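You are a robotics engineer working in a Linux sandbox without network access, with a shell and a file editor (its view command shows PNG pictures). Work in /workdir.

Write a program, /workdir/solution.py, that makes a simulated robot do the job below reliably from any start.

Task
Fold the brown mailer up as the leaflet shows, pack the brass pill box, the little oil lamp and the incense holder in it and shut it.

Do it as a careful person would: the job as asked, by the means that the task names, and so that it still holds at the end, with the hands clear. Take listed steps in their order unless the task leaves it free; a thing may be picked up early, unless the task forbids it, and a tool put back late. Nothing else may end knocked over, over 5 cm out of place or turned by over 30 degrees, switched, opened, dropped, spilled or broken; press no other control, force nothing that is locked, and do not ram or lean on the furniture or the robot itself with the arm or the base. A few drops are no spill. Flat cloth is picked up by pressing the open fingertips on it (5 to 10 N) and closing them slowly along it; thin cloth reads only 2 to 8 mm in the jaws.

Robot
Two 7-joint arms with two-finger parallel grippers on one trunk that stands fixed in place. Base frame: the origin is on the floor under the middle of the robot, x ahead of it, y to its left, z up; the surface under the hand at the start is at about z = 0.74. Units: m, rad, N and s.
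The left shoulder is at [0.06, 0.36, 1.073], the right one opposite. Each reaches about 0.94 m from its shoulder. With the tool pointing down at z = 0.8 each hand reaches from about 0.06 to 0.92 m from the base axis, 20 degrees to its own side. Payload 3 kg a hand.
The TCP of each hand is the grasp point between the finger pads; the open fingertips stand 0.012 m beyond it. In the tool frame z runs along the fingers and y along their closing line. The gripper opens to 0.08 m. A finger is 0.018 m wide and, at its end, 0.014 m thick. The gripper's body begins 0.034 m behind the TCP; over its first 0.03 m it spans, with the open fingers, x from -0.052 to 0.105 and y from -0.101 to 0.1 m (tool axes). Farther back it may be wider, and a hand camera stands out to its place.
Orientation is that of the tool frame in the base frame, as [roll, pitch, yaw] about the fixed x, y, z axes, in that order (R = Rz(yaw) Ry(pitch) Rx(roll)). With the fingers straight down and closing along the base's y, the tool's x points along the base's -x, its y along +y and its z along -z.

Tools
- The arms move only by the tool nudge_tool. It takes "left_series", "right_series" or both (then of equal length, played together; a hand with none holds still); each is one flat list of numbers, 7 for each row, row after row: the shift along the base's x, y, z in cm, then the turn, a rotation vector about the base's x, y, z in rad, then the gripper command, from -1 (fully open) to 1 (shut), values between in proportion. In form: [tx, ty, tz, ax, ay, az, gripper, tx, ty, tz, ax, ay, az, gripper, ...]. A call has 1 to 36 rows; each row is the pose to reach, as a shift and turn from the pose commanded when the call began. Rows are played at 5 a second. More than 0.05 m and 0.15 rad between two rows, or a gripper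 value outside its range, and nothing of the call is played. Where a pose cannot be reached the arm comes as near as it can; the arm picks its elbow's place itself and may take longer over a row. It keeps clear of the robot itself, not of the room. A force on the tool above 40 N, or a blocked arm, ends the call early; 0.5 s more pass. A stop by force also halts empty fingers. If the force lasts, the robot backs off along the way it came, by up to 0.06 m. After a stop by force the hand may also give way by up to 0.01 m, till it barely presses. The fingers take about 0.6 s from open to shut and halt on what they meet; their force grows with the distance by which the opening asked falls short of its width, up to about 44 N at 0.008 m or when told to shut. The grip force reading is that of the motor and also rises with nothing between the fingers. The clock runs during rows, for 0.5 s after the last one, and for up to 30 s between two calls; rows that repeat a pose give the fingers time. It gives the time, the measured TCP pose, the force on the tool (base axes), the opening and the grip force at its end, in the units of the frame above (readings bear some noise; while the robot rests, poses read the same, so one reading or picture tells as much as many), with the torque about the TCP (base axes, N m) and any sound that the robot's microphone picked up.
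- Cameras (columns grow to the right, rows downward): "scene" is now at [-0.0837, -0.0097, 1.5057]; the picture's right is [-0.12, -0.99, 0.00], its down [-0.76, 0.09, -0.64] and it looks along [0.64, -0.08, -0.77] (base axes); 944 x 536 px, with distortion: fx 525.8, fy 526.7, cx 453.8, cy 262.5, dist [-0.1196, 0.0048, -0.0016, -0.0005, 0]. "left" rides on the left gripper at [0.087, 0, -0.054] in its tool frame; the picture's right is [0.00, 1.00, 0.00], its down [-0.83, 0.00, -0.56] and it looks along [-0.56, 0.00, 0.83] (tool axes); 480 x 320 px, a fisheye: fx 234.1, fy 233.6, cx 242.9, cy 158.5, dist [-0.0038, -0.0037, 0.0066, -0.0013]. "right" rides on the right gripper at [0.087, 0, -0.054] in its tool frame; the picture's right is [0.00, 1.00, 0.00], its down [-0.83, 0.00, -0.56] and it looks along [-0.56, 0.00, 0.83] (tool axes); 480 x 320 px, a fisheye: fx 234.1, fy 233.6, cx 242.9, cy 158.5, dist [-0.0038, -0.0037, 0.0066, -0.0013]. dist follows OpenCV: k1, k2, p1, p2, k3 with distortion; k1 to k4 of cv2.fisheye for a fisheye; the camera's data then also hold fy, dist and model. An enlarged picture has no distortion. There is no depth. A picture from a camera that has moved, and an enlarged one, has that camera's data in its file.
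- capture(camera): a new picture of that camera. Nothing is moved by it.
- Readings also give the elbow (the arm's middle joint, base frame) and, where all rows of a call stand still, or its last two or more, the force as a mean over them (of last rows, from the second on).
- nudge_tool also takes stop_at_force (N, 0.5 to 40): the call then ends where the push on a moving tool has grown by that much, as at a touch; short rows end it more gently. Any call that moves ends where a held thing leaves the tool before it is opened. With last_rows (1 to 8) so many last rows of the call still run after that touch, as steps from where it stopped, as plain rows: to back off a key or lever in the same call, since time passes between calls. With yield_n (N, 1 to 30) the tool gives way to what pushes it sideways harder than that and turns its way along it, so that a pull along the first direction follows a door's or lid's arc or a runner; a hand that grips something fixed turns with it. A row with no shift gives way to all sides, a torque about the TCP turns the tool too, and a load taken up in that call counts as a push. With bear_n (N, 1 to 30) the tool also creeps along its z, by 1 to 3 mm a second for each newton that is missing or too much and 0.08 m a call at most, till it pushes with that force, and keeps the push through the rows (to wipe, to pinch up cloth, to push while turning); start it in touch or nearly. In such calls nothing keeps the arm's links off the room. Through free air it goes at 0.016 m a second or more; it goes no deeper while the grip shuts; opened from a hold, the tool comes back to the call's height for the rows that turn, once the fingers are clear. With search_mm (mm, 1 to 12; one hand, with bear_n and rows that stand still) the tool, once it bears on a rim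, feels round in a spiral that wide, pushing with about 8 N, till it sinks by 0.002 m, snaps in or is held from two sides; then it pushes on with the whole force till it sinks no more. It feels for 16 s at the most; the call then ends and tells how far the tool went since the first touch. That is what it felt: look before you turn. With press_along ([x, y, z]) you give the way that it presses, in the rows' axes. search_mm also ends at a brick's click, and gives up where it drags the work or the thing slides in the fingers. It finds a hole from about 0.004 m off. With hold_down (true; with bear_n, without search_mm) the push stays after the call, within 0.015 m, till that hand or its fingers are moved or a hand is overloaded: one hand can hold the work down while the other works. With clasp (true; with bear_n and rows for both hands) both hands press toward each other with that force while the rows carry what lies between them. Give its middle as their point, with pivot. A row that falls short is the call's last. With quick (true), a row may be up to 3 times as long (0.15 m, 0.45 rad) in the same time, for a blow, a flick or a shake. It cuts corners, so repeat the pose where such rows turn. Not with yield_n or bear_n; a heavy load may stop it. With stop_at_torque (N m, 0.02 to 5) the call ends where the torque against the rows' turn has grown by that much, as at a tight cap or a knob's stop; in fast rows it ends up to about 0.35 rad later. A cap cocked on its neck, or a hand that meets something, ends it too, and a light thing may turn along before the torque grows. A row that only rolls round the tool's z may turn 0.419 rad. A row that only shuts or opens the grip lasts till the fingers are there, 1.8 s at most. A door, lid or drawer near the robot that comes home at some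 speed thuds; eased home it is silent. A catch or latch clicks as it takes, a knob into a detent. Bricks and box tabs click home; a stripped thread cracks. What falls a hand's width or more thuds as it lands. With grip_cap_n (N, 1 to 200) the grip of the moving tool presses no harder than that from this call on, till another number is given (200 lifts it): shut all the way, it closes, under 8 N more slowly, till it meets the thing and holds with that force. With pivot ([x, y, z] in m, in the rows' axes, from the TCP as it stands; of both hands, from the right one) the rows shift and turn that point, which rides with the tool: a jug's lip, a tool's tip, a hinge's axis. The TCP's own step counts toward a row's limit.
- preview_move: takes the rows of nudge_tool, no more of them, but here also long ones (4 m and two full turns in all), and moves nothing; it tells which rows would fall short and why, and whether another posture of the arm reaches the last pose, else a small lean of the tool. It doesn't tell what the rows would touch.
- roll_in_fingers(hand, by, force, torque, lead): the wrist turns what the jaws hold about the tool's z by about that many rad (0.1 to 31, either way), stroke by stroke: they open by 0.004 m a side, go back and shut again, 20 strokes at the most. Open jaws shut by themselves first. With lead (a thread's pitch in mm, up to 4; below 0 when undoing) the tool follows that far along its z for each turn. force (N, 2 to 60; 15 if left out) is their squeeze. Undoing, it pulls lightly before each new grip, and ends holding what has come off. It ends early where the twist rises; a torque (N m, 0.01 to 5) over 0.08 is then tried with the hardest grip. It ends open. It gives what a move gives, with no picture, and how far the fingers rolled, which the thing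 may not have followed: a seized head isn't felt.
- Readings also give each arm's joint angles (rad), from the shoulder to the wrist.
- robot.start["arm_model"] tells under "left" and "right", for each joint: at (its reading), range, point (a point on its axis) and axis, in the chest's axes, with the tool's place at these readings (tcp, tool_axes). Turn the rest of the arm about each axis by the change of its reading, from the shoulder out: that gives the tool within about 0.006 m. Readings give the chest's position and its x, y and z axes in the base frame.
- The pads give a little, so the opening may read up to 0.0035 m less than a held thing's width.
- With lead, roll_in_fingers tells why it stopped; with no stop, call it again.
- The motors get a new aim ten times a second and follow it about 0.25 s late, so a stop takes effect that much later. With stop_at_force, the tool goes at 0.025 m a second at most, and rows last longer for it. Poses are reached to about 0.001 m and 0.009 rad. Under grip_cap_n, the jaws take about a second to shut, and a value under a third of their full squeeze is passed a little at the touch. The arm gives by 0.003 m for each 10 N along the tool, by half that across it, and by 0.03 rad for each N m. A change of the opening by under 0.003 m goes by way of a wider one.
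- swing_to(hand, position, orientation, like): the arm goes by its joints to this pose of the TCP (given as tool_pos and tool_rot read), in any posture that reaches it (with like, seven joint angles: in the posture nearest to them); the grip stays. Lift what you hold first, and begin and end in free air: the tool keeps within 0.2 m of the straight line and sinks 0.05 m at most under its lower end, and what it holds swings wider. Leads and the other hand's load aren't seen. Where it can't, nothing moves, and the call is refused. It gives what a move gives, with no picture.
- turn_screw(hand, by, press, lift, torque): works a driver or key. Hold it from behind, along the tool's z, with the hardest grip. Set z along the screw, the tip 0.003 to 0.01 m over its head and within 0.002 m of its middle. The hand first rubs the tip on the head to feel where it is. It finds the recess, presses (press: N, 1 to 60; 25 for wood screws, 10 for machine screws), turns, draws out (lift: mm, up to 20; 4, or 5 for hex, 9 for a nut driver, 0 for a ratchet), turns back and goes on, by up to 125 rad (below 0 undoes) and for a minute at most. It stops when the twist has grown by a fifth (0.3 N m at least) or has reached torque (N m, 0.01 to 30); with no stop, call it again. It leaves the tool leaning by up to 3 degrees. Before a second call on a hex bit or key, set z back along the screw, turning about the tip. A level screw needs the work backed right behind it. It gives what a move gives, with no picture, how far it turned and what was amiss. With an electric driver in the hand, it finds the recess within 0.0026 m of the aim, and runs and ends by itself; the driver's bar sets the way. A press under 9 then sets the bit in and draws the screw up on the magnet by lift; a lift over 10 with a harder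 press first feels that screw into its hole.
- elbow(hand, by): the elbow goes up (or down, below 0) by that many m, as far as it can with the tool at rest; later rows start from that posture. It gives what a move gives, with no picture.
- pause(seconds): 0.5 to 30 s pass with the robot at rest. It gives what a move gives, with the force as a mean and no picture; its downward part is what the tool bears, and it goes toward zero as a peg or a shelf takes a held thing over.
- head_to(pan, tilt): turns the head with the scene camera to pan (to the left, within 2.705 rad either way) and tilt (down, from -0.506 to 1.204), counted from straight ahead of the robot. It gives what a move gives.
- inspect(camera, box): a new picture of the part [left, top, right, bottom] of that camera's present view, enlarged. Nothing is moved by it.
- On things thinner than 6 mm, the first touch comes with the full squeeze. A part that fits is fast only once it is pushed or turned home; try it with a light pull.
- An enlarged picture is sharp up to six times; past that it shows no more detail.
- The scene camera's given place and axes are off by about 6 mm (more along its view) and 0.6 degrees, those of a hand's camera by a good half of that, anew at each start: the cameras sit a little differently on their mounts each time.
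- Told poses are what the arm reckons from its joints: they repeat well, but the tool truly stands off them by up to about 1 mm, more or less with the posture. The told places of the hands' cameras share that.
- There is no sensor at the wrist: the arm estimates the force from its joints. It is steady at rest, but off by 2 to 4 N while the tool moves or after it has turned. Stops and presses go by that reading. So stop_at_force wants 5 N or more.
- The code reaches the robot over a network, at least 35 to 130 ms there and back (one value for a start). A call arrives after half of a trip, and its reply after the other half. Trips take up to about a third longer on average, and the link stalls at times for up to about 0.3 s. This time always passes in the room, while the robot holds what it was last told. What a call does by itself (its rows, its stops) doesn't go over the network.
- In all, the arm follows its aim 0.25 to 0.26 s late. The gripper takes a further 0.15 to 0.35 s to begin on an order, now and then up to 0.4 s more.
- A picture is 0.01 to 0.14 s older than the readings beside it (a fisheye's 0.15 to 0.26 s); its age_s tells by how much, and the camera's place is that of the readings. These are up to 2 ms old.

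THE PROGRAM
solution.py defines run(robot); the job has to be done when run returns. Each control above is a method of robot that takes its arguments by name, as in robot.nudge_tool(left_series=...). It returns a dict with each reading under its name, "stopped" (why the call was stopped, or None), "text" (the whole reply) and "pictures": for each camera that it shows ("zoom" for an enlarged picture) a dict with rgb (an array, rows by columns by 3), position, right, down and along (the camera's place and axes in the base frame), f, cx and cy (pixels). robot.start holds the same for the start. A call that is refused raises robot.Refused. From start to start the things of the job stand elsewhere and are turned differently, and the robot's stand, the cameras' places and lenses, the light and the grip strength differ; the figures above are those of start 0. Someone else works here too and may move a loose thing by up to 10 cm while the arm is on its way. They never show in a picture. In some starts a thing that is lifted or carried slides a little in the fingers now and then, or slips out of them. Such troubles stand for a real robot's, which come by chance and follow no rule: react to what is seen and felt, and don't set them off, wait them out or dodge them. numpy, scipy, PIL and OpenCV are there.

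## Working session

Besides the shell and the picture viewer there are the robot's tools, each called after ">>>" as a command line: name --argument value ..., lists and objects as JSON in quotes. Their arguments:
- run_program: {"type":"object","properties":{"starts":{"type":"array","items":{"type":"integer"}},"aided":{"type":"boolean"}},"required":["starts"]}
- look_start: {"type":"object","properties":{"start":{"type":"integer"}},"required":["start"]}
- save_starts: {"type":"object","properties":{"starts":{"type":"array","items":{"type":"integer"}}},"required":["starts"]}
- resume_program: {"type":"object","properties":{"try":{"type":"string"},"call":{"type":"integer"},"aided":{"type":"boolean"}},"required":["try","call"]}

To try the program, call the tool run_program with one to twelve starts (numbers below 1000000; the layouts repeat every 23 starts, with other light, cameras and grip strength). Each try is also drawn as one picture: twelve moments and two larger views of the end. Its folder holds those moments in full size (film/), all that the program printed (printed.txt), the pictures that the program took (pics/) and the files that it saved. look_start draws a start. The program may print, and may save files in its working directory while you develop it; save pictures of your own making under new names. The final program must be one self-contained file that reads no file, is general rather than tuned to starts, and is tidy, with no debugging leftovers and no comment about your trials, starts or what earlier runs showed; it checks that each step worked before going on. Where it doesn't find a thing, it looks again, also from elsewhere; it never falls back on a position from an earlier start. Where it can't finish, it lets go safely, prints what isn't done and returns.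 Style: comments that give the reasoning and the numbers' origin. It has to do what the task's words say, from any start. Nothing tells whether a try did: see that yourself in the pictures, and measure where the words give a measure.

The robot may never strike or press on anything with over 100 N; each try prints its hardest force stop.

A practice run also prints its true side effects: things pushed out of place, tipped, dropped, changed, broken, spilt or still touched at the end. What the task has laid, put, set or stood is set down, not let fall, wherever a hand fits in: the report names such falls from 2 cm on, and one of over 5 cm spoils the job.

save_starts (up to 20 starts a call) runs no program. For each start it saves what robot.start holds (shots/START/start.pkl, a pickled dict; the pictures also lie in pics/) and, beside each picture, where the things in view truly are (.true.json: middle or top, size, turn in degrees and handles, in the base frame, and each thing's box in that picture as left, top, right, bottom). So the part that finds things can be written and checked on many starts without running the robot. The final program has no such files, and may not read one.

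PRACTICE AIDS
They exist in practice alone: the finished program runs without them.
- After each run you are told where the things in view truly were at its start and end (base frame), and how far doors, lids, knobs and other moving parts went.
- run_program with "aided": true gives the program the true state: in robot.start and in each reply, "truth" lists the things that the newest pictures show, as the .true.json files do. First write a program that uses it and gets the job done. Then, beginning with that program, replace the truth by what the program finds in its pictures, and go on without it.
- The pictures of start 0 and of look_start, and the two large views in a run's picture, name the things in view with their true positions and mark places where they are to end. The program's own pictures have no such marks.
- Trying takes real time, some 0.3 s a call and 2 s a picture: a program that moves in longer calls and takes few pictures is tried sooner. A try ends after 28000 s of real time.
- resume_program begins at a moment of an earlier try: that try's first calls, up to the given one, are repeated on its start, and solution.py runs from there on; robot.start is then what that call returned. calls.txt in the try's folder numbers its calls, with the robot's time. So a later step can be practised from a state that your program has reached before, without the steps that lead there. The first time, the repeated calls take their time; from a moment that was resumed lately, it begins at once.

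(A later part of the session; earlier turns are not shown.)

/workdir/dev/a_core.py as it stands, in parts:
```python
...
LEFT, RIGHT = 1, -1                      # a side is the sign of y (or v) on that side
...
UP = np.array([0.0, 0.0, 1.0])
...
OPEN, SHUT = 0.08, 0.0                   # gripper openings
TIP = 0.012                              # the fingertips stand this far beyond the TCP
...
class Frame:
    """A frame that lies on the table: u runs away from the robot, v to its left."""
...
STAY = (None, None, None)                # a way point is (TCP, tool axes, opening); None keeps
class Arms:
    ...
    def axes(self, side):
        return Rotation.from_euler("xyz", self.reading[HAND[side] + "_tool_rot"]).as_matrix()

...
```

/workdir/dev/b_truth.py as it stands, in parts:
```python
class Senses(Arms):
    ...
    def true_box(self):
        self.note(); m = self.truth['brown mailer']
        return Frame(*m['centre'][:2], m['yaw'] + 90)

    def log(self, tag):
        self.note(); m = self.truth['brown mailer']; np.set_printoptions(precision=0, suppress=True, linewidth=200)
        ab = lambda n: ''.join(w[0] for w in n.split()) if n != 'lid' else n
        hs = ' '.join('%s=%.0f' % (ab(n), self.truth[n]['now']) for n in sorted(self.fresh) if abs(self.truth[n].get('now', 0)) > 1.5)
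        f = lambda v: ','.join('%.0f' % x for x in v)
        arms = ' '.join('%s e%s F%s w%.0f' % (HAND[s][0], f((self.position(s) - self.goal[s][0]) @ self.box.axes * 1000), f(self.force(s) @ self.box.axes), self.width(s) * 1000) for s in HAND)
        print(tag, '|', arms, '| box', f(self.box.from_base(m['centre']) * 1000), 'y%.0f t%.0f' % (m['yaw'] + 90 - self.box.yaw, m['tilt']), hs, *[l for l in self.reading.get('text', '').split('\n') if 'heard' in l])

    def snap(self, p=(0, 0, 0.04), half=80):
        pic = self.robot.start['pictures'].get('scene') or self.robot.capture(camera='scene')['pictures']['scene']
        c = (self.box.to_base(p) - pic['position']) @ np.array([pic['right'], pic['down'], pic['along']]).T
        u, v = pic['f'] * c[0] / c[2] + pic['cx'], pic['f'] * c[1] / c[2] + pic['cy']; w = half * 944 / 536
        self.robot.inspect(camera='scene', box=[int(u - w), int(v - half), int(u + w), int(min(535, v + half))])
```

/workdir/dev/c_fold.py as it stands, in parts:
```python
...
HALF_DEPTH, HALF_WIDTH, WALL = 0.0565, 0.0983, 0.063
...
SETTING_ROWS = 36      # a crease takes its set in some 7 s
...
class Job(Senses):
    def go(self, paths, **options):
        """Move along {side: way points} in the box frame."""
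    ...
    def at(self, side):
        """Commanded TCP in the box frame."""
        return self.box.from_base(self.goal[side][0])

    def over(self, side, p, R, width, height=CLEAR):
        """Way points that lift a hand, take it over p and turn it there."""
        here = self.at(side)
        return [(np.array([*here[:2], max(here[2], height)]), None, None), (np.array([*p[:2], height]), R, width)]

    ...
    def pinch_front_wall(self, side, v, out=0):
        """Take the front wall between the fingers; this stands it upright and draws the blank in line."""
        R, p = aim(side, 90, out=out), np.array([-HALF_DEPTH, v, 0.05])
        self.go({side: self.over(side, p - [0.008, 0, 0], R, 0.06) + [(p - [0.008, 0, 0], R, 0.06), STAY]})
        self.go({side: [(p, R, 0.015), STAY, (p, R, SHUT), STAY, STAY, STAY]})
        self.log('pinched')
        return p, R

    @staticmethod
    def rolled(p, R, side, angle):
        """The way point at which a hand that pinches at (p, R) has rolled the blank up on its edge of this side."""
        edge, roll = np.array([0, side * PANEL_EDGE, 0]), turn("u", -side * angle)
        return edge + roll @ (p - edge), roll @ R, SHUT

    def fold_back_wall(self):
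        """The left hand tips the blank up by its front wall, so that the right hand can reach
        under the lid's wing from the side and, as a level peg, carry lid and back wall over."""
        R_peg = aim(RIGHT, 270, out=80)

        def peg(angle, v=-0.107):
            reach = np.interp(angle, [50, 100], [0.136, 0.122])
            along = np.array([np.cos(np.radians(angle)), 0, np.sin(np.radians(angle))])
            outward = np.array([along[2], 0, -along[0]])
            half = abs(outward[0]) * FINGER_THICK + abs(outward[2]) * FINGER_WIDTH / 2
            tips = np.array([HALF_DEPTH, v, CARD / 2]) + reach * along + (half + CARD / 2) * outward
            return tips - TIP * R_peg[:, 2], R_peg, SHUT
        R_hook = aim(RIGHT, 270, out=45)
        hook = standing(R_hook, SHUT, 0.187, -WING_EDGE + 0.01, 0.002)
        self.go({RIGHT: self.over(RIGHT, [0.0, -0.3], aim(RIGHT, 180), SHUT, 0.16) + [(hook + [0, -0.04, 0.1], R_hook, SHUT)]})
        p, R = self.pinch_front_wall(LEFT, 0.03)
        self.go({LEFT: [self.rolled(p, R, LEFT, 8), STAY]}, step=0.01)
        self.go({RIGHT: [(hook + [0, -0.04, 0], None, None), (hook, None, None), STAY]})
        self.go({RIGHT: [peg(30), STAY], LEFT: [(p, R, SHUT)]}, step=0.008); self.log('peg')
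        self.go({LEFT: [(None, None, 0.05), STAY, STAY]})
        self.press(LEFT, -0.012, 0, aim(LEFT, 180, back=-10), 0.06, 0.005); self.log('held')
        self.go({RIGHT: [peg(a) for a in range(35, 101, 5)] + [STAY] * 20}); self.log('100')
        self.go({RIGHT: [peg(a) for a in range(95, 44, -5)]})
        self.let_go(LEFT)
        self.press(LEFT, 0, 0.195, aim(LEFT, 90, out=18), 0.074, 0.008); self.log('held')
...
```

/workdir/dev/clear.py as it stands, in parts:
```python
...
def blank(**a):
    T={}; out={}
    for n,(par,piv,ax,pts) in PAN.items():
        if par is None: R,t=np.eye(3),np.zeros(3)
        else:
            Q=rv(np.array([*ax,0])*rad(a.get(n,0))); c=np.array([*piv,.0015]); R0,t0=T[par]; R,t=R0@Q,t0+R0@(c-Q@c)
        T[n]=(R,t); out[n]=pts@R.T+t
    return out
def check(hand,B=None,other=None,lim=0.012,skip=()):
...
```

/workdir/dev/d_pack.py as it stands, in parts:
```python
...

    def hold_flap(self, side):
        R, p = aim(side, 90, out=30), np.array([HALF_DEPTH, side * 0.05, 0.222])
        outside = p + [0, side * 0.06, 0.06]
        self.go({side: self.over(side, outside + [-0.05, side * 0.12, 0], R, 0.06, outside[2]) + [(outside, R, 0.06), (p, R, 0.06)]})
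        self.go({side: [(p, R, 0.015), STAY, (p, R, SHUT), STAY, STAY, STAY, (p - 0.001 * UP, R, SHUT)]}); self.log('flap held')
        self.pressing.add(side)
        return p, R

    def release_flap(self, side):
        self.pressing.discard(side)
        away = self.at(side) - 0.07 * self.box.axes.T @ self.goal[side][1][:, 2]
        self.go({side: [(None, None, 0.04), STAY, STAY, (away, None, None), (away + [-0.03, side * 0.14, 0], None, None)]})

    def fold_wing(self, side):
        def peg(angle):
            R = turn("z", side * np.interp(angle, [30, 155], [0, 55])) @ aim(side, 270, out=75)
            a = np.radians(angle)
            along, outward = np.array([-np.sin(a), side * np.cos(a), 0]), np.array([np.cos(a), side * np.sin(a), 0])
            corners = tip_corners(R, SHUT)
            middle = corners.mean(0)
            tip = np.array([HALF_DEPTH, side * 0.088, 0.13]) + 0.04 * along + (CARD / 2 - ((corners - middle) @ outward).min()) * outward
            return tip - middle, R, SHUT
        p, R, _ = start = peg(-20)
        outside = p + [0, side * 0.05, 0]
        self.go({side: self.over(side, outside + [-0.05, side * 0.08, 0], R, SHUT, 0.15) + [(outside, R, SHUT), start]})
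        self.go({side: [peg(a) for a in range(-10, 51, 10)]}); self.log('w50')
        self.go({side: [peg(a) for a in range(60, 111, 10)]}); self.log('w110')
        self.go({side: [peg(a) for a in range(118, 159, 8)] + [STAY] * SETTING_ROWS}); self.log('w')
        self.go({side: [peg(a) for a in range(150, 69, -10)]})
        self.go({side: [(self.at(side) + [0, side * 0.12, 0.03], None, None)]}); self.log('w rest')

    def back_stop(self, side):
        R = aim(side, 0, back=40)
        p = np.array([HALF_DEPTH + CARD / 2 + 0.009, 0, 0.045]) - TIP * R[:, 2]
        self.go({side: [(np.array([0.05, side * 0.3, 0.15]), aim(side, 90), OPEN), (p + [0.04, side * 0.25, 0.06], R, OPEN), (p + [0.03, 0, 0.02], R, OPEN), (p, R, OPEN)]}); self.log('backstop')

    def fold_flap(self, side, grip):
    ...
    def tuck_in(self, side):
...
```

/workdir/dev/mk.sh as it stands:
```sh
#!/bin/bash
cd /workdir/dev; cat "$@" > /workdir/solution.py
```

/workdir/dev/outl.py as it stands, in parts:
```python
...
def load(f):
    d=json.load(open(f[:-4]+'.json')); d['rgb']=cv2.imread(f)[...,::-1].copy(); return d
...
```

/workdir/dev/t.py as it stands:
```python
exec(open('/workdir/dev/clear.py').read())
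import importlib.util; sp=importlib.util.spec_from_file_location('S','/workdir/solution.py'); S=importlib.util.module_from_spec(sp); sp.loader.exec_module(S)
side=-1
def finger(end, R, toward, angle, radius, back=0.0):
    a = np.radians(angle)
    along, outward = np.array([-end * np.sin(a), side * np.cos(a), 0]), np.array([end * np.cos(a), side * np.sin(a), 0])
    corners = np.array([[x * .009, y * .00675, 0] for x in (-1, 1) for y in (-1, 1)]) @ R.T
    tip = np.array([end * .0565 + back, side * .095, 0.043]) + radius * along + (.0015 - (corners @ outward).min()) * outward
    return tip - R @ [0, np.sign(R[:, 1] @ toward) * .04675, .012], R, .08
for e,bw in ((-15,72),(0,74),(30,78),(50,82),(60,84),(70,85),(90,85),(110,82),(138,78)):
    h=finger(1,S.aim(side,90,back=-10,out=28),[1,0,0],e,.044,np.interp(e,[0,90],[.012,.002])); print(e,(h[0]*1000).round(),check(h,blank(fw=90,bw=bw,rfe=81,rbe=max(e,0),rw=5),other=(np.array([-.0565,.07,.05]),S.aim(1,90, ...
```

View /workdir/runs/039_start9/film.png

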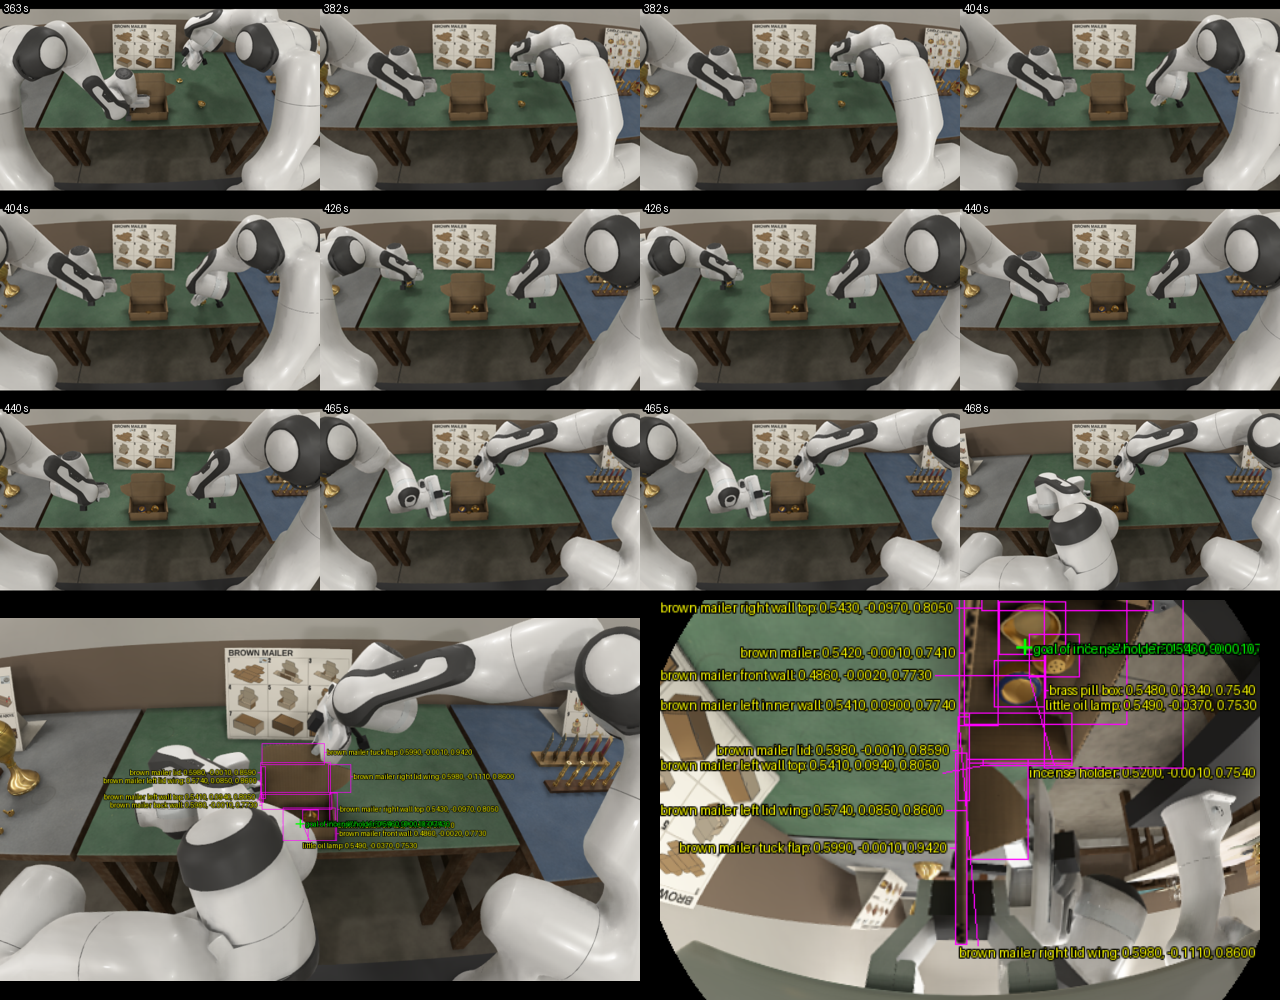

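```bash
cd /workdir/dev; cat t2.py | head -20; cat > t4.py <<'E'
exec(open('/workdir/dev/clear.py').read())
ns={}; exec(open('/workdir/dev/a_core.py').read(),ns)
aim,turn,tip_corners=ns['aim'],ns['turn'],ns['tip_corners']
CARD=.003;HD=.0565
base=dict(fw=90,bw=90,lfe=90,rfe=90,lbe=90,rbe=90,low=90,row=90,lwt=90,rwt=90,liw=90,riw=90)
def peg(side,angle,yaw,out,r,z,back=0):
    R = turn("z", side * yaw) @ aim(side, 270, out=out)
    a = np.radians(angle)
    along, outward = np.array([-np.sin(a), side * np.cos(a), 0]), np.array([np.cos(a), side * np.sin(a), 0])
    corners = tip_corners(R, 0); middle = corners.mean(0)
    tip = np.array([HD, side * 0.088, z]) + r * along + (CARD / 2 - ((corners - middle) @ outward).min()) * outward
    return tip - middle, R, 0
for yaw,out,r in ((0,75,.04),(0,60,.04),(10,70,.036),(0,75,.034)):
    print(yaw,out,r)
    for a in (-20,0,30,60,90,120,140,150,158):
        B=blank(lw=max(a,0),**base)
        print('  ',a,check(peg(1,a,yaw,out,r,.135),B,lim=.008,skip=('tip',)))
E
python t4.py
```

```text
exec(open('/workdir/dev/t.py').read().split('for e,bw')[0])
for out,back,r in ((55,-10,.046),(60,-8,.046)):
  print(out,back,r)
  for e,bw in ((-15,68),(-15,77),(0,74),(30,82),(60,86),(70,86),(80,85),(90,83),(100,82),(120,78),(142,76)):
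    h=finger(1,S.aim(side,270,back=back,out=out),[1,0,0],e,r,np.interp(e,[0,90],[.012,.002])); h=(h[0]-[0,0,.003],)+h[1:]; print(e,(h[0]*1000).round(),check(h,blank(fw=90,bw=bw,rfe=81,rbe=max(e,0),rw=3),other=(np.array([-.0565,.07,.05]),S.aim(1,90,out=30),0.003),lim=.009))
0 75 0.04
   -20 shank2+/lw=1 shank+/lw=6
   0 shank+/lw=0
   30 
   60 
   90 
   120 
   140 shank-/lw=6 shank2-/lw=7
   150 shank2-/lw=2 shank-/lw=3 shank2-/lid=5
   158 shank2-/lw=-1 shank-/lw=1 shank2-/lid=1 body/lw=6 body/lid=6 shank-/lid=7
0 60 0.04
   -20 shank2+/lw=1 shank+/lw=7
   0 shank+/lw=-3 shank2+/lw=6
   30 shank+/lw=5
   60 
   90 
   120 
   140 shank-/lw=5 shank2-/lw=5 body/lid=7
   150 shank2-/lw=1 body/lid=2 shank-/lw=2 body/lw=4 shank2-/lid=6 body/tf=7
   158 shank2-/lw=-2 body/lid=-2 shank-/lw=0 body/lw=0 shank2-/lid=2 body/tf=2 cam/tf=6
10 70 0.036
   -20 shank2+/lw=-6 shank+/lw=0
   0 shank+/lw=-5 shank2+/lw=1
   30 shank+/lw=1
   60 
   90 
   120 
   140 
   150 shank-/lw=6 shank2-/lw=7 shank2-/lid=7
   158 shank2-/lw=3 shank2-/lid=4 shank-/lw=4
0 75 0.034
   -20 shank2+/lw=-2 shank+/lw=4
   0 shank+/lw=-5 shank2+/lw=2
   30 shank+/lw=4
   60 
   90 
   120 
   140 shank-/lw=6 shank2-/lid=7 shank2-/lw=7
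   150 shank2-/lid=2 shank2-/lw=2 shank-/lw=3 shank-/lid=8
   158 shank2-/lw=-1 shank2-/lid=-1 shank-/lw=1 shank-/lid=5
```

```bash
cd /workdir/dev; sed -i 's/side \* np.interp(angle, \[30, 155\], \[0, 55\])) @ aim(side, 270, out=75)/side * np.interp(angle, [30, 155], [0, 10])) @ aim(side, 270, out=75)/; s/side \* 0.088, 0.13\]/side * 0.088, 0.133]/' d_pack.py
cp z_run.py z_pack.py
cat > z_run.py <<'E'


def run(robot):
    j = Job(robot); j.box = Frame(0.543, 0, 0)
    j.hold_flap(RIGHT); j.fold_wing(LEFT); j.release_flap(RIGHT)
    grip = j.hold_flap(LEFT); j.fold_wing(RIGHT); j.snap()
    j.back_stop(RIGHT); j.fold_flap(LEFT, grip); j.snap(); j.tuck_in(LEFT)
E
./mk.sh a_core.py b_truth.py c_fold.py d_pack.py z_run.py
```

```text
(no output)
```

>>> resume_program --try "039_start9" --call 137 --aided true

```text
start 9: the program crashed; ended at 530 s after 24 calls; force stops 0; side effects: mailer flap is still touched; picture: runs/040_start9/film.png
truly, at the start (base frame, m): brown mailer middle [0.574, 0.016, 0.741], turned -95.0 degrees; brass pill box middle [0.748, 0.362, 0.751], turned 105.0 degrees; brown mailer inside top [0.578, 0.016, 0.743], turned -95.0 degrees; little oil lamp middle [0.58, -0.299, 0.75], turned 128.0 degrees; incense holder middle [0.791, -0.204, 0.751], turned 92.0 degrees; brown mailer right inner wall middle [0.557, -0.182, 0.741], turned to 0.0 degrees (shut 90.0, open 0.0); brown mailer left inner wall middle [0.592, 0.215, 0.741], turned to 0.0 degrees (shut 90.0, open 0.0); brown mailer right wall top middle [0.56, -0.148, 0.741], turned to 0.0 degrees (shut 90.0, open 0.0); brown mailer left wall top middle [0.589, 0.181, 0.741], turned to 0.0 degrees (shut 90.0, open 0.0); brown mailer right back ear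 middle [0.65, -0.111, 0.741], turned to 0.0 degrees (shut 90.0, open 0.0); brown mailer right outer wall middle [0.563, -0.113, 0.741], turned to -0.0 degrees (shut 90.0, open 0.0); brown mailer left outer wall middle [0.586, 0.146, 0.741], turned to -0.0 degrees (shut 90.0, open 0.0); brown mailer left back ear middle [0.671, 0.128, 0.741], turned to 0.0 degrees (shut 90.0, open 0.0); brown mailer right lid wing middle [0.739, -0.109, 0.741], turned to 0.0 degrees (shut 90.0, open 0.0); brown mailer left front ear middle [0.498, 0.143, 0.741], turned to -0.0 degrees (shut 90.0, open 0.0); brown mailer right front ear middle [0.477, -0.096, 0.741], turned to -0.0 degrees (shut 90.0, open 0.0)
truly, at the end (base frame, m): brown mailer middle [0.542, 0.0, 0.741], turned -90.0 degrees; brass pill box middle [0.548, 0.035, 0.754], turned 105.0 degrees; brown mailer inside top [0.546, 0.0, 0.743], turned -90.0 degrees; little oil lamp middle [0.547, -0.037, 0.753], turned 89.0 degrees; incense holder middle [0.519, 0.0, 0.754], turned 92.0 degrees; brown mailer tuck flap middle [0.599, 0.0, 0.942], turned to 0.4 degrees (shut 90.0, open 0.0); brown mailer right lid wing middle [0.575, -0.086, 0.86], turned to 92.9 degrees (shut 90.0, open 0.0); brown mailer right back ear middle [0.573, -0.095, 0.771], turned to 89.5 degrees (shut 90.0, open 0.0); brown mailer left lid wing middle [0.575, 0.086, 0.86], turned to 93.1 degrees (shut 90.0, open 0.0); brown mailer lid middle [0.598, 0.0, 0.859], turned to -1.1 degrees (shut 90.0, open 0.0); brown mailer right wall top middle [0.542, -0.095, 0.805], turned to 88.4 degrees (shut 90.0, open 0.0); brown mailer right outer wall middle [0.542, -0.099, 0.773], turned to 89.6 degrees (shut 90.0, open 0.0); brown mailer right inner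 wall middle [0.542, -0.092, 0.774], turned to 91.0 degrees (shut 90.0, open 0.0); brown mailer back wall middle [0.598, 0.0, 0.773], turned to 90.4 degrees (shut 90.0, open 0.0); brown mailer right front ear middle [0.51, -0.095, 0.772], turned to 89.5 degrees (shut 90.0, open 0.0); brown mailer left wall top middle [0.542, 0.095, 0.805], turned to 83.2 degrees (shut 90.0, open 0.0)
truly, parts that move: brown mailer right inner wall turns from 90 (shut) to 0 (open) degrees: 0 at the start, 0 to 91.1 on the way, 91 at the end; brown mailer left inner wall turns from 90 (shut) to 0 (open) degrees: 0 at the start, 0 to 97.7 on the way, 96.1 at the end; brown mailer right wall top turns from 90 (shut) to 0 (open) degrees: 0 at the start, 0 to 88.6 on the way, 88.4 at the end; brown mailer left wall top turns from 90 (shut) to 0 (open) degrees: 0 at the start, 0 to 83.2 on the way, 83.2 at the end; brown mailer right back ear turns from 90 (shut) to 0 (open) degrees: 0 at the start, 0 to 89.5 on the way, 89.5 at the end; brown mailer right outer wall turns from 90 (shut) to 0 (open) degrees: -0 at the start, -0 to 89.8 on the way, 89.6 at the end; brown mailer left outer wall turns from 90 (shut) to 0 (open) degrees: -0 at the start, -0 to 89.6 on the way, 89.6 at the end; brown mailer left back ear turns from 90 (shut) to 0 (open) degrees: 0 at the start, 0 to 0 on the way, 0 at the end
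flap held | l e-0,-0,0 F-1,-3,1 w50 r e0,0,1 F-4,1,4 w3 | box 0,0,1 y0 t0 bw=91 lfe=90 low=90 lwt=83 riw=91 rlw=5 row=90 rwt=88
w50 | l e0,0,0 F3,-5,-0 w0 r e-1,1,1 F-5,0,5 w3 | box -2,-1,1 y2 t0 bw=91 fw=90 lfe=90 liw=96 llw=43 low=90 lwt=83 rlw=5 rwt=88
w110 | l e1,1,0 F1,-2,-1 w0 r e-0,-0,1 F-4,-2,6 w3 | box -1,-2,2 y1 t0 bw=91 fw=90 lfe=90 liw=96 llw=106 low=90 lwt=83 rlw=5 rwt=88
w | l e-0,0,0 F-2,-5,-0 w0 r e0,-1,1 F-2,-1,5 w3 | box -1,-1,1 y0 t0 bw=91 fw=90 lfe=90 liw=96 llw=157 low=90 lwt=83 rlw=5 rwt=88
w rest | l e-0,-0,0 F-2,-5,0 w0 r e0,-1,1 F-4,-2,4 w3 | box -1,-1,1 y0 t0 bw=90 liw=96 llw=93 low=90 lwt=83 riw=91 rlw=5 row=90 rwt=88
flap held | l e0,1,1 F-2,-1,6 w3 r e0,1,-0 F-4,0,0 w40 | box -1,-1,1 y0 t0 bw=90 fw=90 lfe=90 liw=96 llw=93 low=90 lwt=83 rlw=5 rwt=88
w50 | l e-1,0,1 F-6,-1,9 w3 r e-0,-1,-1 F4,-2,-2 w0 | box -3,0,1 y-1 t0 bw=90 fw=90 liw=96 llw=93 lwt=83 riw=91 rlw=43 row=90 rwt=88
w110 | l e-0,1,1 F-5,-0,8 w3 r e1,-2,-1 F2,-4,-2 w0 | box -3,1,1 y-1 t0 bw=90 fw=90 liw=96 llw=93 lwt=83 riw=91 rlw=105 row=90 rwt=88
w | l e0,2,1 F-4,1,6 w3 r e-0,-1,0 F2,-1,-2 w0 | box -2,1,1 y0 t0 bw=90 fw=90 liw=96 llw=93 lwt=83 lid=-2 riw=91 rlw=157 row=90 rwt=88
w rest | l e-0,1,1 F-4,1,5 w3 r e-1,-1,-0 F2,1,-2 w0 | box -1,0,1 y0 t0 bw=90 liw=96 llw=93 low=90 lwt=83 riw=91 rlw=93 row=90 rwt=88
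Traceback (most recent call last):
  File "solution.py", line 488, in run
    j.back_stop(RIGHT); j.fold_flap(LEFT, grip); j.snap(); j.tuck_in(LEFT)
    ~~~~~~~~~~~^^^^^^^
  File "solution.py", line 452, in back_stop
    self.go({side: [(np.array([0.05, side * 0.3, 0.15]), aim(side, 90), OPEN), (p + [0.04, side * 0.25, 0.06], R, OPEN), (p + [0.03, 0, 0.02], R, OPEN), (p, R, OPEN)]}); self.log('backstop')
    ~~~~~~~^^^^^^^^^^^^^^^^^^^^^^^^^^^^^^^^^^^^^^^^^^^^^^^^^^^^^^^^^^^^^^^^^^^^^^^^^^^^^^^^^^^^^^^^^^^^^^^^^^^^^^^^^^^^^^^^^^^^^^^^^^^^^^^^^^^^^^^^^^^^^^^^^^^^^^^^^^^^^
  File "solution.py", line 194, in go
    raise Failed(why)
<run_path>.Failed: a pose is out of reach
```

View /workdir/runs/040_start9/film.png

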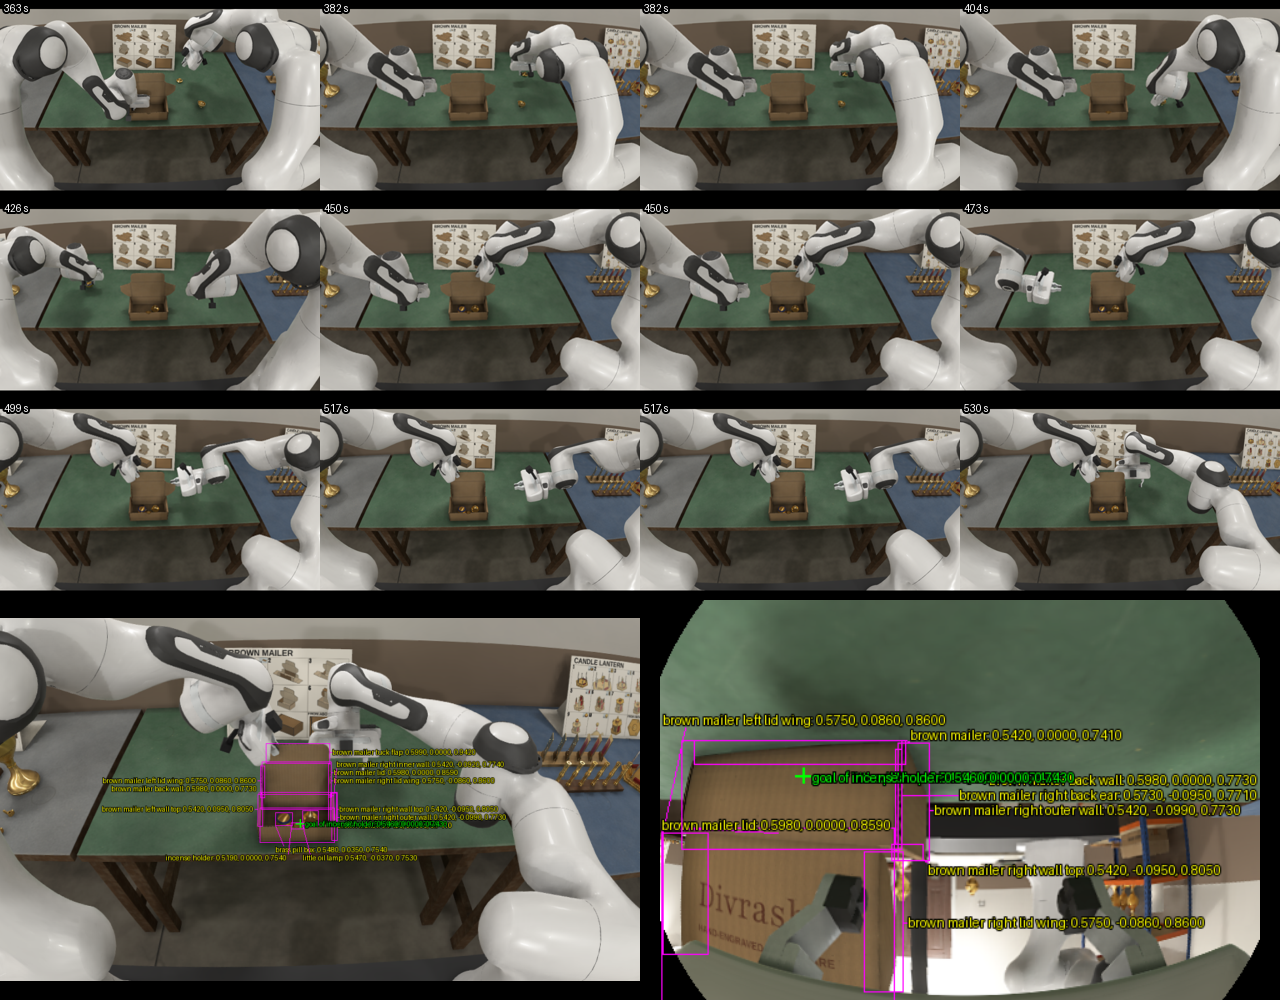

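```bash
cd /workdir; tail -8 runs/040_start9/calls.txt; python - <<'E'
import json,glob
for s in range(23):
    T=json.load(open(glob.glob(f'/workdir/shots/{s}/pics/*scene.true.json')[0]))['things']
    d={t['name']:t for t in T}
    m=d.get('brown mailer')
    print(s,[round(x,3) for x in m['centre'][:2]],round(m['yaw']+90),*[(n[:9],[round(x,2) for x in t['centre'][:2]]) for n,t in d.items() if 'mailer' not in n])
E
```

```text
154 510.6 s nudge_tool
155 512.5 s nudge_tool
156 515.0 s nudge_tool
157 516.4 s nudge_tool
158 516.6 s capture
159 516.7 s inspect
160 524.7 s nudge_tool
161 530.0 s nudge_tool
0 [0.576, -0.053] -30 ('brass pil', [0.59, 0.26]) ('little oi', [0.49, -0.42]) ('incense h', [0.58, -0.48])
1 [0.517, -0.133] -13 ('brass pil', [0.74, 0.13]) ('little oi', [0.63, -0.46]) ('incense h', [0.76, -0.34])
2 [0.559, 0.051] -2 ('brass pil', [0.52, 0.33]) ('little oi', [0.72, -0.14]) ('incense h', [0.61, -0.26])
3 [0.561, -0.122] 20 ('brass pil', [0.59, 0.33]) ('little oi', [0.72, -0.33]) ('incense h', [0.56, -0.36])
4 [0.561, 0.033] 13 ('brass pil', [0.48, 0.37]) ('little oi', [0.48, -0.38]) ('incense h', [0.55, -0.4])
5 [0.578, 0.006] -17 ('brass pil', [0.59, 0.33]) ('little oi', [0.69, -0.3]) ('incense h', [0.51, -0.33])
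6 [0.553, -0.176] -4 ('brass pil', [0.57, 0.16]) ('little oi', [0.76, -0.38]) ('incense h', [0.61, -0.42])
7 [0.472, -0.102] -8 ('brass pil', [0.48, 0.19]) ('little oi', [0.5, -0.51]) ('incense h', [0.65, -0.32])
8 [0.518, -0.027] -4 ('brass pil', [0.62, 0.3]) ('little oi', [0.82, -0.3]) ('incense h', [0.71, -0.23])
9 [0.574, 0.016] -5 ('brass pil', [0.75, 0.36]) ('little oi', [0.58, -0.3]) ('incense h', [0.79, -0.2])
10 [0.489, 0.057] -5 ('brass pil', [0.59, 0.34]) ('little oi', [0.45, -0.28]) ('incense h', [0.39, -0.14])
11 [0.549, 0.103] -27 ('brass pil', [0.67, 0.4]) ('little oi', [0.55, -0.18]) ('incense h', [0.62, -0.22])
12 [0.57, -0.115] -8 ('brass pil', [0.58, 0.22]) ('little oi', [0.69, -0.39]) ('incense h', [0.61, -0.42])
13 [0.525, -0.145] -3 ('brass pil', [0.61, 0.2]) ('little oi', [0.52, -0.5]) ('incense h', [0.76, -0.39])
14 [0.55, -0.095] -1 ('brass pil', [0.5, 0.21]) ('little oi', [0.6, -0.43]) ('incense h', [0.76, -0.28])
15 [0.488, 0.048] 8 ('brass pil', [0.49, 0.5]) ('little oi', [0.67, -0.26]) ('incense h', [0.57, -0.29])
16 [0.555, -0.063] 3 ('brass pil', [0.64, 0.24]) ('little oi', [0.58, -0.35]) ('incense h', [0.73, -0.27])
17 [0.445, 0.047] 13 ('brass pil', [0.49, 0.33]) ('little oi', [0.64, -0.24]) ('incense h', [0.41, -0.18])
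18 [0.55, -0.016] -15 ('brass pil', [0.65, 0.5]) ('little oi', [0.8, -0.25]) ('incense h', [0.5, -0.34])
19 [0.536, -0.188] 24 ('brass pil', [0.62, 0.09]) ('little oi', [0.73, -0.35]) ('incense h', [0.64, -0.49])
20 [0.559, 0.008] 13 ('brass pil', [0.75, 0.36]) ('little oi', [0.76, -0.43]) ('incense h', [0.64, -0.32])
21 [0.596, -0.064] 24 ('brass pil', [0.78, 0.25]) ('little oi', [0.76, -0.18]) ('incense h', [0.84, -0.16])
22 [0.506, -0.051] 19 ('brass pil', [0.6, 0.27]) ('little oi', [0.57, -0.34]) ('incense h', [0.61, -0.41]) ('leaflet', [0.94, 0.04])
```

```bash
cd /workdir/dev; python - <<'E'
s=open('d_pack.py').read()
a=s.index('    def hold_flap'); b=s.index('    def fold_wing'); c=s.index('    def back_stop')
hold='''    @staticmethod
    def on_lid(lid, along, off=0.0, flap=None):
        """A point this far along the lid (or, given its angle, along the flap) and off its middle plane."""
        hinge, Q = np.array([HALF_DEPTH, 0, 0.0642]), turn("v", -lid)
        if flap is not None:
            hinge, Q = hinge + Q @ [0, 0, 0.1098], turn("v", -lid - flap)
        return hinge + Q @ [off, 0, along]

    def flap_grip(self, side, flap, width, v=0.082, down=0.0):
        """The way point of a level hand at the side edge of the flap."""
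        return self.on_lid(0, 0.044, flap=flap) + [0, side * v, -down], turn("v", -flap) @ aim(side, 270, out=85), width

    def hold_flap(self, side):
        outside = self.flap_grip(side, 0, 0.05, 0.17)
        self.go({side: self.over(side, outside[0] + [-0.03, side * 0.08, 0], outside[1], 0.05, outside[0][2]) + [outside, self.flap_grip(side, 0, 0.05), STAY]})
        self.go({side: [(None, None, 0.015), STAY, (None, None, SHUT), STAY, STAY, STAY, self.flap_grip(side, 0, SHUT, down=0.0015)]}); self.log('flap held')
        self.pressing.add(side)

    def release_flap(self, side, flap=0):
        self.pressing.discard(side)
        self.go({side: [self.flap_grip(side, flap, 0.016), STAY, STAY, STAY, self.flap_grip(side, flap, 0.016, 0.2)]})

'''
tail='''    def fold_flap(self, side):
        bent = lambda angle: self.flap_grip(side, angle, SHUT, down=0.0015)
        self.go({side: [bent(a) for a in range(5, 51, 5)]}); self.log('f50')
        self.go({side: [bent(a) for a in range(55, 91, 5)] + [STAY] * SETTING_ROWS}); self.log('f90')
        self.go({side: [bent(a) for a in range(85, 54, -5)]})
        self.release_flap(side, 55); self.log('f rest')

    def tuck_in(self, side):
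        R = aim(side, 90, back=-12)
        across = turn("v", -12)[:, 0]

        def fingers(lid, flap, width=None, gap=0.0):
            """The near finger's edge on the flap; without a width, the far finger's edge on the lid."""
            near = self.on_lid(lid, 0.036, CARD / 2 + gap, flap)
            if width is None:
                normal = turn("v", -lid)[:, 0]
                width = (self.on_lid(lid, 0, CARD / 2) - near) @ normal / (across @ normal)
            return near + width / 2 * across - TIP * R[:, 2], R, width
        p, _, w = fingers(0, 53, 0.06, 0.015)
        self.go({side: self.over(side, p + [0, side * 0.2, 0], R, w, 0.26) + [(p + 0.04 * UP, R, w), (p, R, w)]})
        self.go({side: [fingers(*x, 0.06) for x in ((0, 53), (15, 60), (28, 70), (36, 80))]}, step=0.006); self.log('36/80')
        self.go({side: [fingers(40, 90, 0.05), fingers(44, 100)]}, step=0.004); self.log('44/100')
        self.go({side: [fingers(49, 108), fingers(53, 113), STAY]}, step=0.003); self.log('53/113')
        self.go({side: [fingers(59, 113), fingers(65, 110), STAY]}, step=0.003); self.log('65/110')
        w = self.goal[side][2]
        self.go({side: [(self.at(side) - (OPEN - w) / 2 * across, None, OPEN), STAY]}, step=0.003); self.log('let go'); self.snap()
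        far = lambda lid, along: (self.on_lid(lid, along, CARD / 2) - OPEN / 2 * across - TIP * R[:, 2], R, OPEN)
        self.go({side: [far(70, 0.08), far(80, 0.09)]}, step=0.004); self.log('80')
        self.go({side: [far(91, 0.09), STAY, STAY]}, step=0.003); self.log('91')
        self.go({side: [(self.at(side) + 0.06 * UP, None, None)] + [STAY] * 10}, step=0.01); self.log('up')
        self.go({side: [(self.at(side) + [0, side * 0.25, 0.06], None, None)] + [STAY] * 30}); self.log('end'); self.snap()
'''
open('d_pack.py','w').write(s[:a]+hold+s[b:c]+tail)
E
cat > z_run.py <<'E'


def run(robot):
    j = Job(robot); j.box = Frame(0.543, 0, 0)
    j.hold_flap(RIGHT); j.fold_wing(LEFT); j.release_flap(RIGHT)
    j.hold_flap(LEFT); j.fold_wing(RIGHT); j.snap()
    j.fold_flap(LEFT); j.snap(); j.tuck_in(LEFT)
E
sed -i "s/self.go({side: \[peg(a) for a in range(-10, 51, 10)\]}); self.log('w50')/self.go({side: [peg(a) for a in range(-10, 111, 10)]})/; /self.log('w110')/d" d_pack.py
./mk.sh a_core.py b_truth.py c_fold.py d_pack.py z_run.py
```

```text
(no output)
```

>>> resume_program --try "039_start9" --call 137 --aided true

```text
start 9: the program ran to its end; ended at 561 s after 42 calls; force stops 0; side effects: none; picture: runs/041_start9/film.png
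truly, at the start (base frame, m): brown mailer middle [0.574, 0.016, 0.741], turned -95.0 degrees; brass pill box middle [0.748, 0.362, 0.751], turned 105.0 degrees; brown mailer inside top [0.578, 0.016, 0.743], turned -95.0 degrees; little oil lamp middle [0.58, -0.299, 0.75], turned 128.0 degrees; incense holder middle [0.791, -0.204, 0.751], turned 92.0 degrees; brown mailer right inner wall middle [0.557, -0.182, 0.741], turned to 0.0 degrees (shut 90.0, open 0.0); brown mailer left inner wall middle [0.592, 0.215, 0.741], turned to 0.0 degrees (shut 90.0, open 0.0); brown mailer right wall top middle [0.56, -0.148, 0.741], turned to 0.0 degrees (shut 90.0, open 0.0); brown mailer left wall top middle [0.589, 0.181, 0.741], turned to 0.0 degrees (shut 90.0, open 0.0); brown mailer right back ear middle [0.65, -0.111, 0.741], turned to 0.0 degrees (shut 90.0, open 0.0); brown mailer right outer wall middle [0.563, -0.113, 0.741], turned to -0.0 degrees (shut 90.0, open 0.0); brown mailer left outer wall middle [0.586, 0.146, 0.741], turned to -0.0 degrees (shut 90.0, open 0.0); brown mailer left back ear middle [0.671, 0.128, 0.741], turned to 0.0 degrees (shut 90.0, open 0.0); brown mailer right lid wing middle [0.739, -0.109, 0.741], turned to 0.0 degrees (shut 90.0, open 0.0); brown mailer left front ear middle [0.498, 0.143, 0.741], turned to -0.0 degrees (shut 90.0, open 0.0); brown mailer right front ear middle [0.477, -0.096, 0.741], turned to -0.0 degrees (shut 90.0, open 0.0)
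truly, at the end (base frame, m): brown mailer middle [0.561, 0.0, 0.741], turned -90.0 degrees; brass pill box middle [0.564, 0.036, 0.754], turned 105.0 degrees; brown mailer inside top [0.565, 0.0, 0.743], turned -90.0 degrees; little oil lamp middle [0.561, -0.038, 0.753], turned 90.0 degrees; incense holder middle [0.533, 0.0, 0.754], turned 92.0 degrees; brown mailer right wall top middle [0.562, -0.095, 0.805], turned to 88.3 degrees (shut 90.0, open 0.0); brown mailer right lid wing middle [0.559, -0.084, 0.821], turned to 98.1 degrees (shut 90.0, open 0.0); brown mailer right outer wall middle [0.562, -0.099, 0.773], turned to 89.6 degrees (shut 90.0, open 0.0); brown mailer right inner wall middle [0.562, -0.092, 0.774], turned to 91.0 degrees (shut 90.0, open 0.0); brown mailer right back ear middle [0.593, -0.095, 0.771], turned to 89.5 degrees (shut 90.0, open 0.0); brown mailer right front ear middle [0.53, -0.096, 0.772], turned to 89.5 degrees (shut 90.0, open 0.0); brown mailer left lid wing middle [0.558, 0.085, 0.821], turned to 94.9 degrees (shut 90.0, open 0.0); brown mailer left wall top middle [0.56, 0.095, 0.805], turned to 83.2 degrees (shut 90.0, open 0.0); brown mailer left front ear middle [0.529, 0.095, 0.772], turned to 89.5 degrees (shut 90.0, open 0.0); brown mailer left outer wall middle [0.56, 0.098, 0.773], turned to 89.6 degrees (shut 90.0, open 0.0); brown mailer left inner wall middle [0.56, 0.091, 0.774], turned to 96.1 degrees (shut 90.0, open 0.0)
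truly, parts that move: brown mailer right inner wall turns from 90 (shut) to 0 (open) degrees: 0 at the start, 0 to 91 on the way, 91 at the end; brown mailer left inner wall turns from 90 (shut) to 0 (open) degrees: 0 at the start, 0 to 96.1 on the way, 96.1 at the end; brown mailer right wall top turns from 90 (shut) to 0 (open) degrees: 0 at the start, 0 to 88.4 on the way, 88.3 at the end; brown mailer left wall top turns from 90 (shut) to 0 (open) degrees: 0 at the start, 0 to 83.2 on the way, 83.2 at the end; brown mailer right back ear turns from 90 (shut) to 0 (open) degrees: 0 at the start, 0 to 89.5 on the way, 89.5 at the end; brown mailer right outer wall turns from 90 (shut) to 0 (open) degrees: -0 at the start, -0 to 89.6 on the way, 89.6 at the end; brown mailer left outer wall turns from 90 (shut) to 0 (open) degrees: -0 at the start, -0 to 89.6 on the way, 89.6 at the end; brown mailer left back ear turns from 90 (shut) to 0 (open) degrees: 0 at the start, 0 to 89.5 on the way, 89.5 at the end
,-0,-0 F-3,-4,-0 w0 r e1,-1,1 F3,-0,4 w2 | box -2,-3,1 y2 t0 bw=91 fw=90 lbe=90 lfe=90 liw=96 llw=160 low=90 lwt=83 lid=-2 rlw=5
w rest | l e-0,-1,1 F-1,-5,-0 w0 r e0,-1,1 F2,-1,3 w2 | box -2,-3,1 y1 t0 lbe=90 llw=95 low=90 lwt=83 rbe=90 riw=91 rlw=5 row=90 rwt=88
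flap held | l e1,-1,1 F-4,-6,1 w2 r e-0,-0,-0 F3,2,-1 w16 | box -2,-3,1 y1 t0 bw=90 lbe=90 lfe=90 liw=96 llw=95 low=90 lwt=83 lid=-3 rlw=5 rwt=88 tf=2
w | l e1,1,1 F-2,-5,3 w2 r e-0,-0,-0 F2,0,-3 w0 | box -6,2,1 y-2 t0 bw=90 fw=90 llw=95 lwt=83 lid=-3 rbe=90 riw=91 rlw=166 row=90 rwt=88 tf=2
w rest | l e1,1,1 F-3,-5,4 w2 r e-1,-0,-0 F1,-0,-2 w0 | box -5,0,1 y-1 t0 lbe=90 liw=96 llw=95 low=90 lwt=83 lid=-3 rbe=90 rlw=98 row=90 rwt=88 tf=2
f50 | l e-1,-1,2 F-4,-4,6 w2 r e-1,0,-0 F1,0,-4 w0 | box 2,-1,1 y-1 t0 bw=90 lbe=90 lfe=90 liw=96 llw=95 low=90 lwt=83 lid=2 rlw=98 rwt=88 tf=47
f90 | l e0,-1,1 F-6,-2,6 w2 r e-0,0,-0 F2,0,-2 w0 | box 4,-2,1 y-1 t0 bw=90 fw=90 lbe=90 lfe=90 liw=96 llw=95 low=90 lwt=83 lid=2 rlw=98 tf=88
f rest | l e0,-1,0 F-4,-6,-1 w16 r e-0,-1,-0 F2,1,-1 w0 | box 3,-2,1 y-1 t0 lbe=90 liw=96 llw=95 low=90 lwt=83 rbe=90 riw=91 rlw=98 row=90 rwt=88 tf=51
36/80 | l e0,-0,1 F-2,-1,5 w60 r e-0,-0,-0 F4,-0,-2 w0 | box 3,-2,1 y-1 t0 bw=91 fw=90 lfe=90 liw=96 llw=95 lwt=83 lid=36 riw=91 rlw=98 rwt=88 tf=74
44/100 | l e0,-1,1 F-2,0,5 w44 r e-0,-0,-0 F3,0,-2 w0 | box 10,-2,1 y-1 t0 bw=91 fw=90 lfe=90 liw=96 llw=95 lwt=83 lid=46 riw=91 rlw=98 rwt=88 tf=85
53/113 | l e1,-1,1 F-4,1,4 w46 r e-0,-0,-0 F2,1,-2 w0 | box 21,-1,1 y0 t0 bw=91 fw=90 lfe=90 liw=96 llw=95 lwt=83 lid=59 riw=91 rlw=98 rwt=88 tf=77
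65/110 | l e-0,-1,1 F-3,0,5 w60 r e-0,-0,-0 F2,2,-2 w0 | box 25,-1,1 y0 t0 bw=91 fw=90 lfe=90 liw=96 llw=95 lwt=83 lid=71 riw=91 rlw=98 rwt=88 tf=64
let go | l e1,0,1 F0,1,3 w80 r e-0,-0,-0 F2,2,-2 w0 | box 24,-1,1 y0 t0 bw=91 fw=90 lfe=90 liw=96 llw=95 lwt=83 lid=71 riw=91 rlw=98 rwt=88 tf=52
80 | l e0,0,1 F-1,-2,1 w80 r e-0,-0,-0 F2,2,-3 w0 | box 18,-1,1 y1 t0 fw=90 liw=96 llw=95 low=90 lwt=83 lid=80 rfe=90 riw=91 rlw=98 row=90 rwt=88 tf=50
91 | l e1,-0,5 F-2,1,12 w80 r e-0,-0,-0 F2,3,-3 w0 | box 18,-1,1 y1 t0 fw=90 liw=96 llw=95 low=90 lwt=83 lid=86 rfe=90 riw=91 rlw=98 row=90 rwt=88 tf=37
up | l e1,0,-0 F-2,-0,1 w80 r e-0,-0,-0 F3,2,-4 w0 | box 18,-1,1 y1 t0 fw=90 liw=96 llw=95 low=90 lwt=83 lid=55 rfe=90 riw=91 rlw=98 row=90 rwt=88 tf=43
end | l e-0,-0,1 F-1,1,2 w80 r e-0,-0,-0 F2,1,-4 w0 | box 18,0,1 y0 t0 liw=96 llw=95 low=90 lwt=83 lid=50 rbe=90 rfe=90 riw=91 rlw=98 row=90 rwt=88 tf=44
```

```bash
cd /workdir/dev; python - <<'E'
s=open('d_pack.py').read()
a=s.index('    def flap_grip'); b=s.index('    def fold_wing'); c=s.index('    def fold_flap'); d=s.index('    def tuck_in')
hold='''    def hold_flap(self, side):
        R, p = aim(side, 90, out=30), np.array([HALF_DEPTH, side * 0.05, 0.222])
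        outside = p + [0, side * 0.06, 0.06]
        self.go({side: self.over(side, outside + [-0.05, side * 0.12, 0], R, 0.06, outside[2]) + [(outside, R, 0.06), (p, R, 0.06)]})
        self.go({side: [(p, R, 0.015), STAY, (p, R, SHUT), STAY, STAY, STAY, (p - 0.001 * UP, R, SHUT)]}); self.log('flap held')
        self.pressing.add(side)

    def release_flap(self, side):
        self.pressing.discard(side)
        away = self.at(side) - 0.07 * self.box.axes.T @ self.goal[side][1][:, 2]
        self.go({side: [(None, None, 0.04), STAY, STAY, (away, None, None), (away + [-0.03, side * 0.14, 0], None, None)]})

'''
flap='''    def fold_flap(self, side):
        def grip(flap, width, v=0.082, down=0.0):
            """The way point of a level hand at the side edge of the flap."""
            return self.on_lid(0, 0.044, flap=flap) + [0, side * v, -down], turn("v", -flap) @ aim(side, 270, out=85), width
        outside = grip(0, 0.05, 0.19)
        self.go({side: self.over(side, *outside, outside[0][2]) + [grip(0, 0.05), STAY]})
        self.go({side: [(None, None, 0.015), STAY, (None, None, SHUT), STAY, STAY, STAY]})
        self.go({side: [grip(a, SHUT, down=0.002) for a in range(0, 91, 5)] + [STAY] * SETTING_ROWS}); self.log('f90')
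        self.go({side: [grip(a, SHUT, down=0.001) for a in range(85, 54, -5)] + [grip(53, 0.016), STAY, STAY, STAY, grip(53, 0.016, 0.2)]}); self.log('f rest')

    def back_stop(self, side):
        R = turn("z", -side * 30) @ aim(side, 270, out=83)
        corners = tip_corners(R, SHUT)
        p = np.array([HALF_DEPTH + CARD / 2 - corners[:, 0].min(), side * 0.048, 0.051]) - TIP * R[:, 2] * [0, 1, 1]
        outside = p + [0.02, side * 0.12, 0]
        self.go({side: self.over(side, outside, R, SHUT) + [(outside, R, SHUT), (p + [0.02, 0, 0], R, SHUT), (p, R, SHUT)]}); self.log('backstop')
        self.pressing.add(side)

'''
t=s[d:].replace("return near + width / 2 * across - TIP * R[:, 2], R, width","return near + width / 2 * across - TIP * R[:, 2] - [0, side * 0.04, 0], R, width")
t=t.replace("- OPEN / 2 * across - TIP * R[:, 2], R, OPEN)","- OPEN / 2 * across - TIP * R[:, 2] - [0, side * 0.02, 0], R, OPEN)")
t=t.replace("        far = lambda","        self.pressing.clear(); self.go({-side: [(self.at(-side) + [0.02, -side * 0.03, 0], None, None), (self.at(-side) + [0.0, -side * 0.2, 0.08], None, None)]})\n        far = lambda")
open('d_pack.py','w').write(s[:a]+hold+s[b:c]+flap+t)
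E
cat > z_run.py <<'E'


def run(robot):
    j = Job(robot); j.box = Frame(0.543, 0, 0)
    j.hold_flap(RIGHT); j.fold_wing(LEFT); j.release_flap(RIGHT)
    j.hold_flap(LEFT); j.fold_wing(RIGHT); j.release_flap(LEFT)
    j.fold_flap(LEFT); j.snap(); j.box = j.true_box(); j.back_stop(RIGHT); j.tuck_in(LEFT)
E
./mk.sh a_core.py b_truth.py c_fold.py d_pack.py z_run.py
```

```text
(no output)
```

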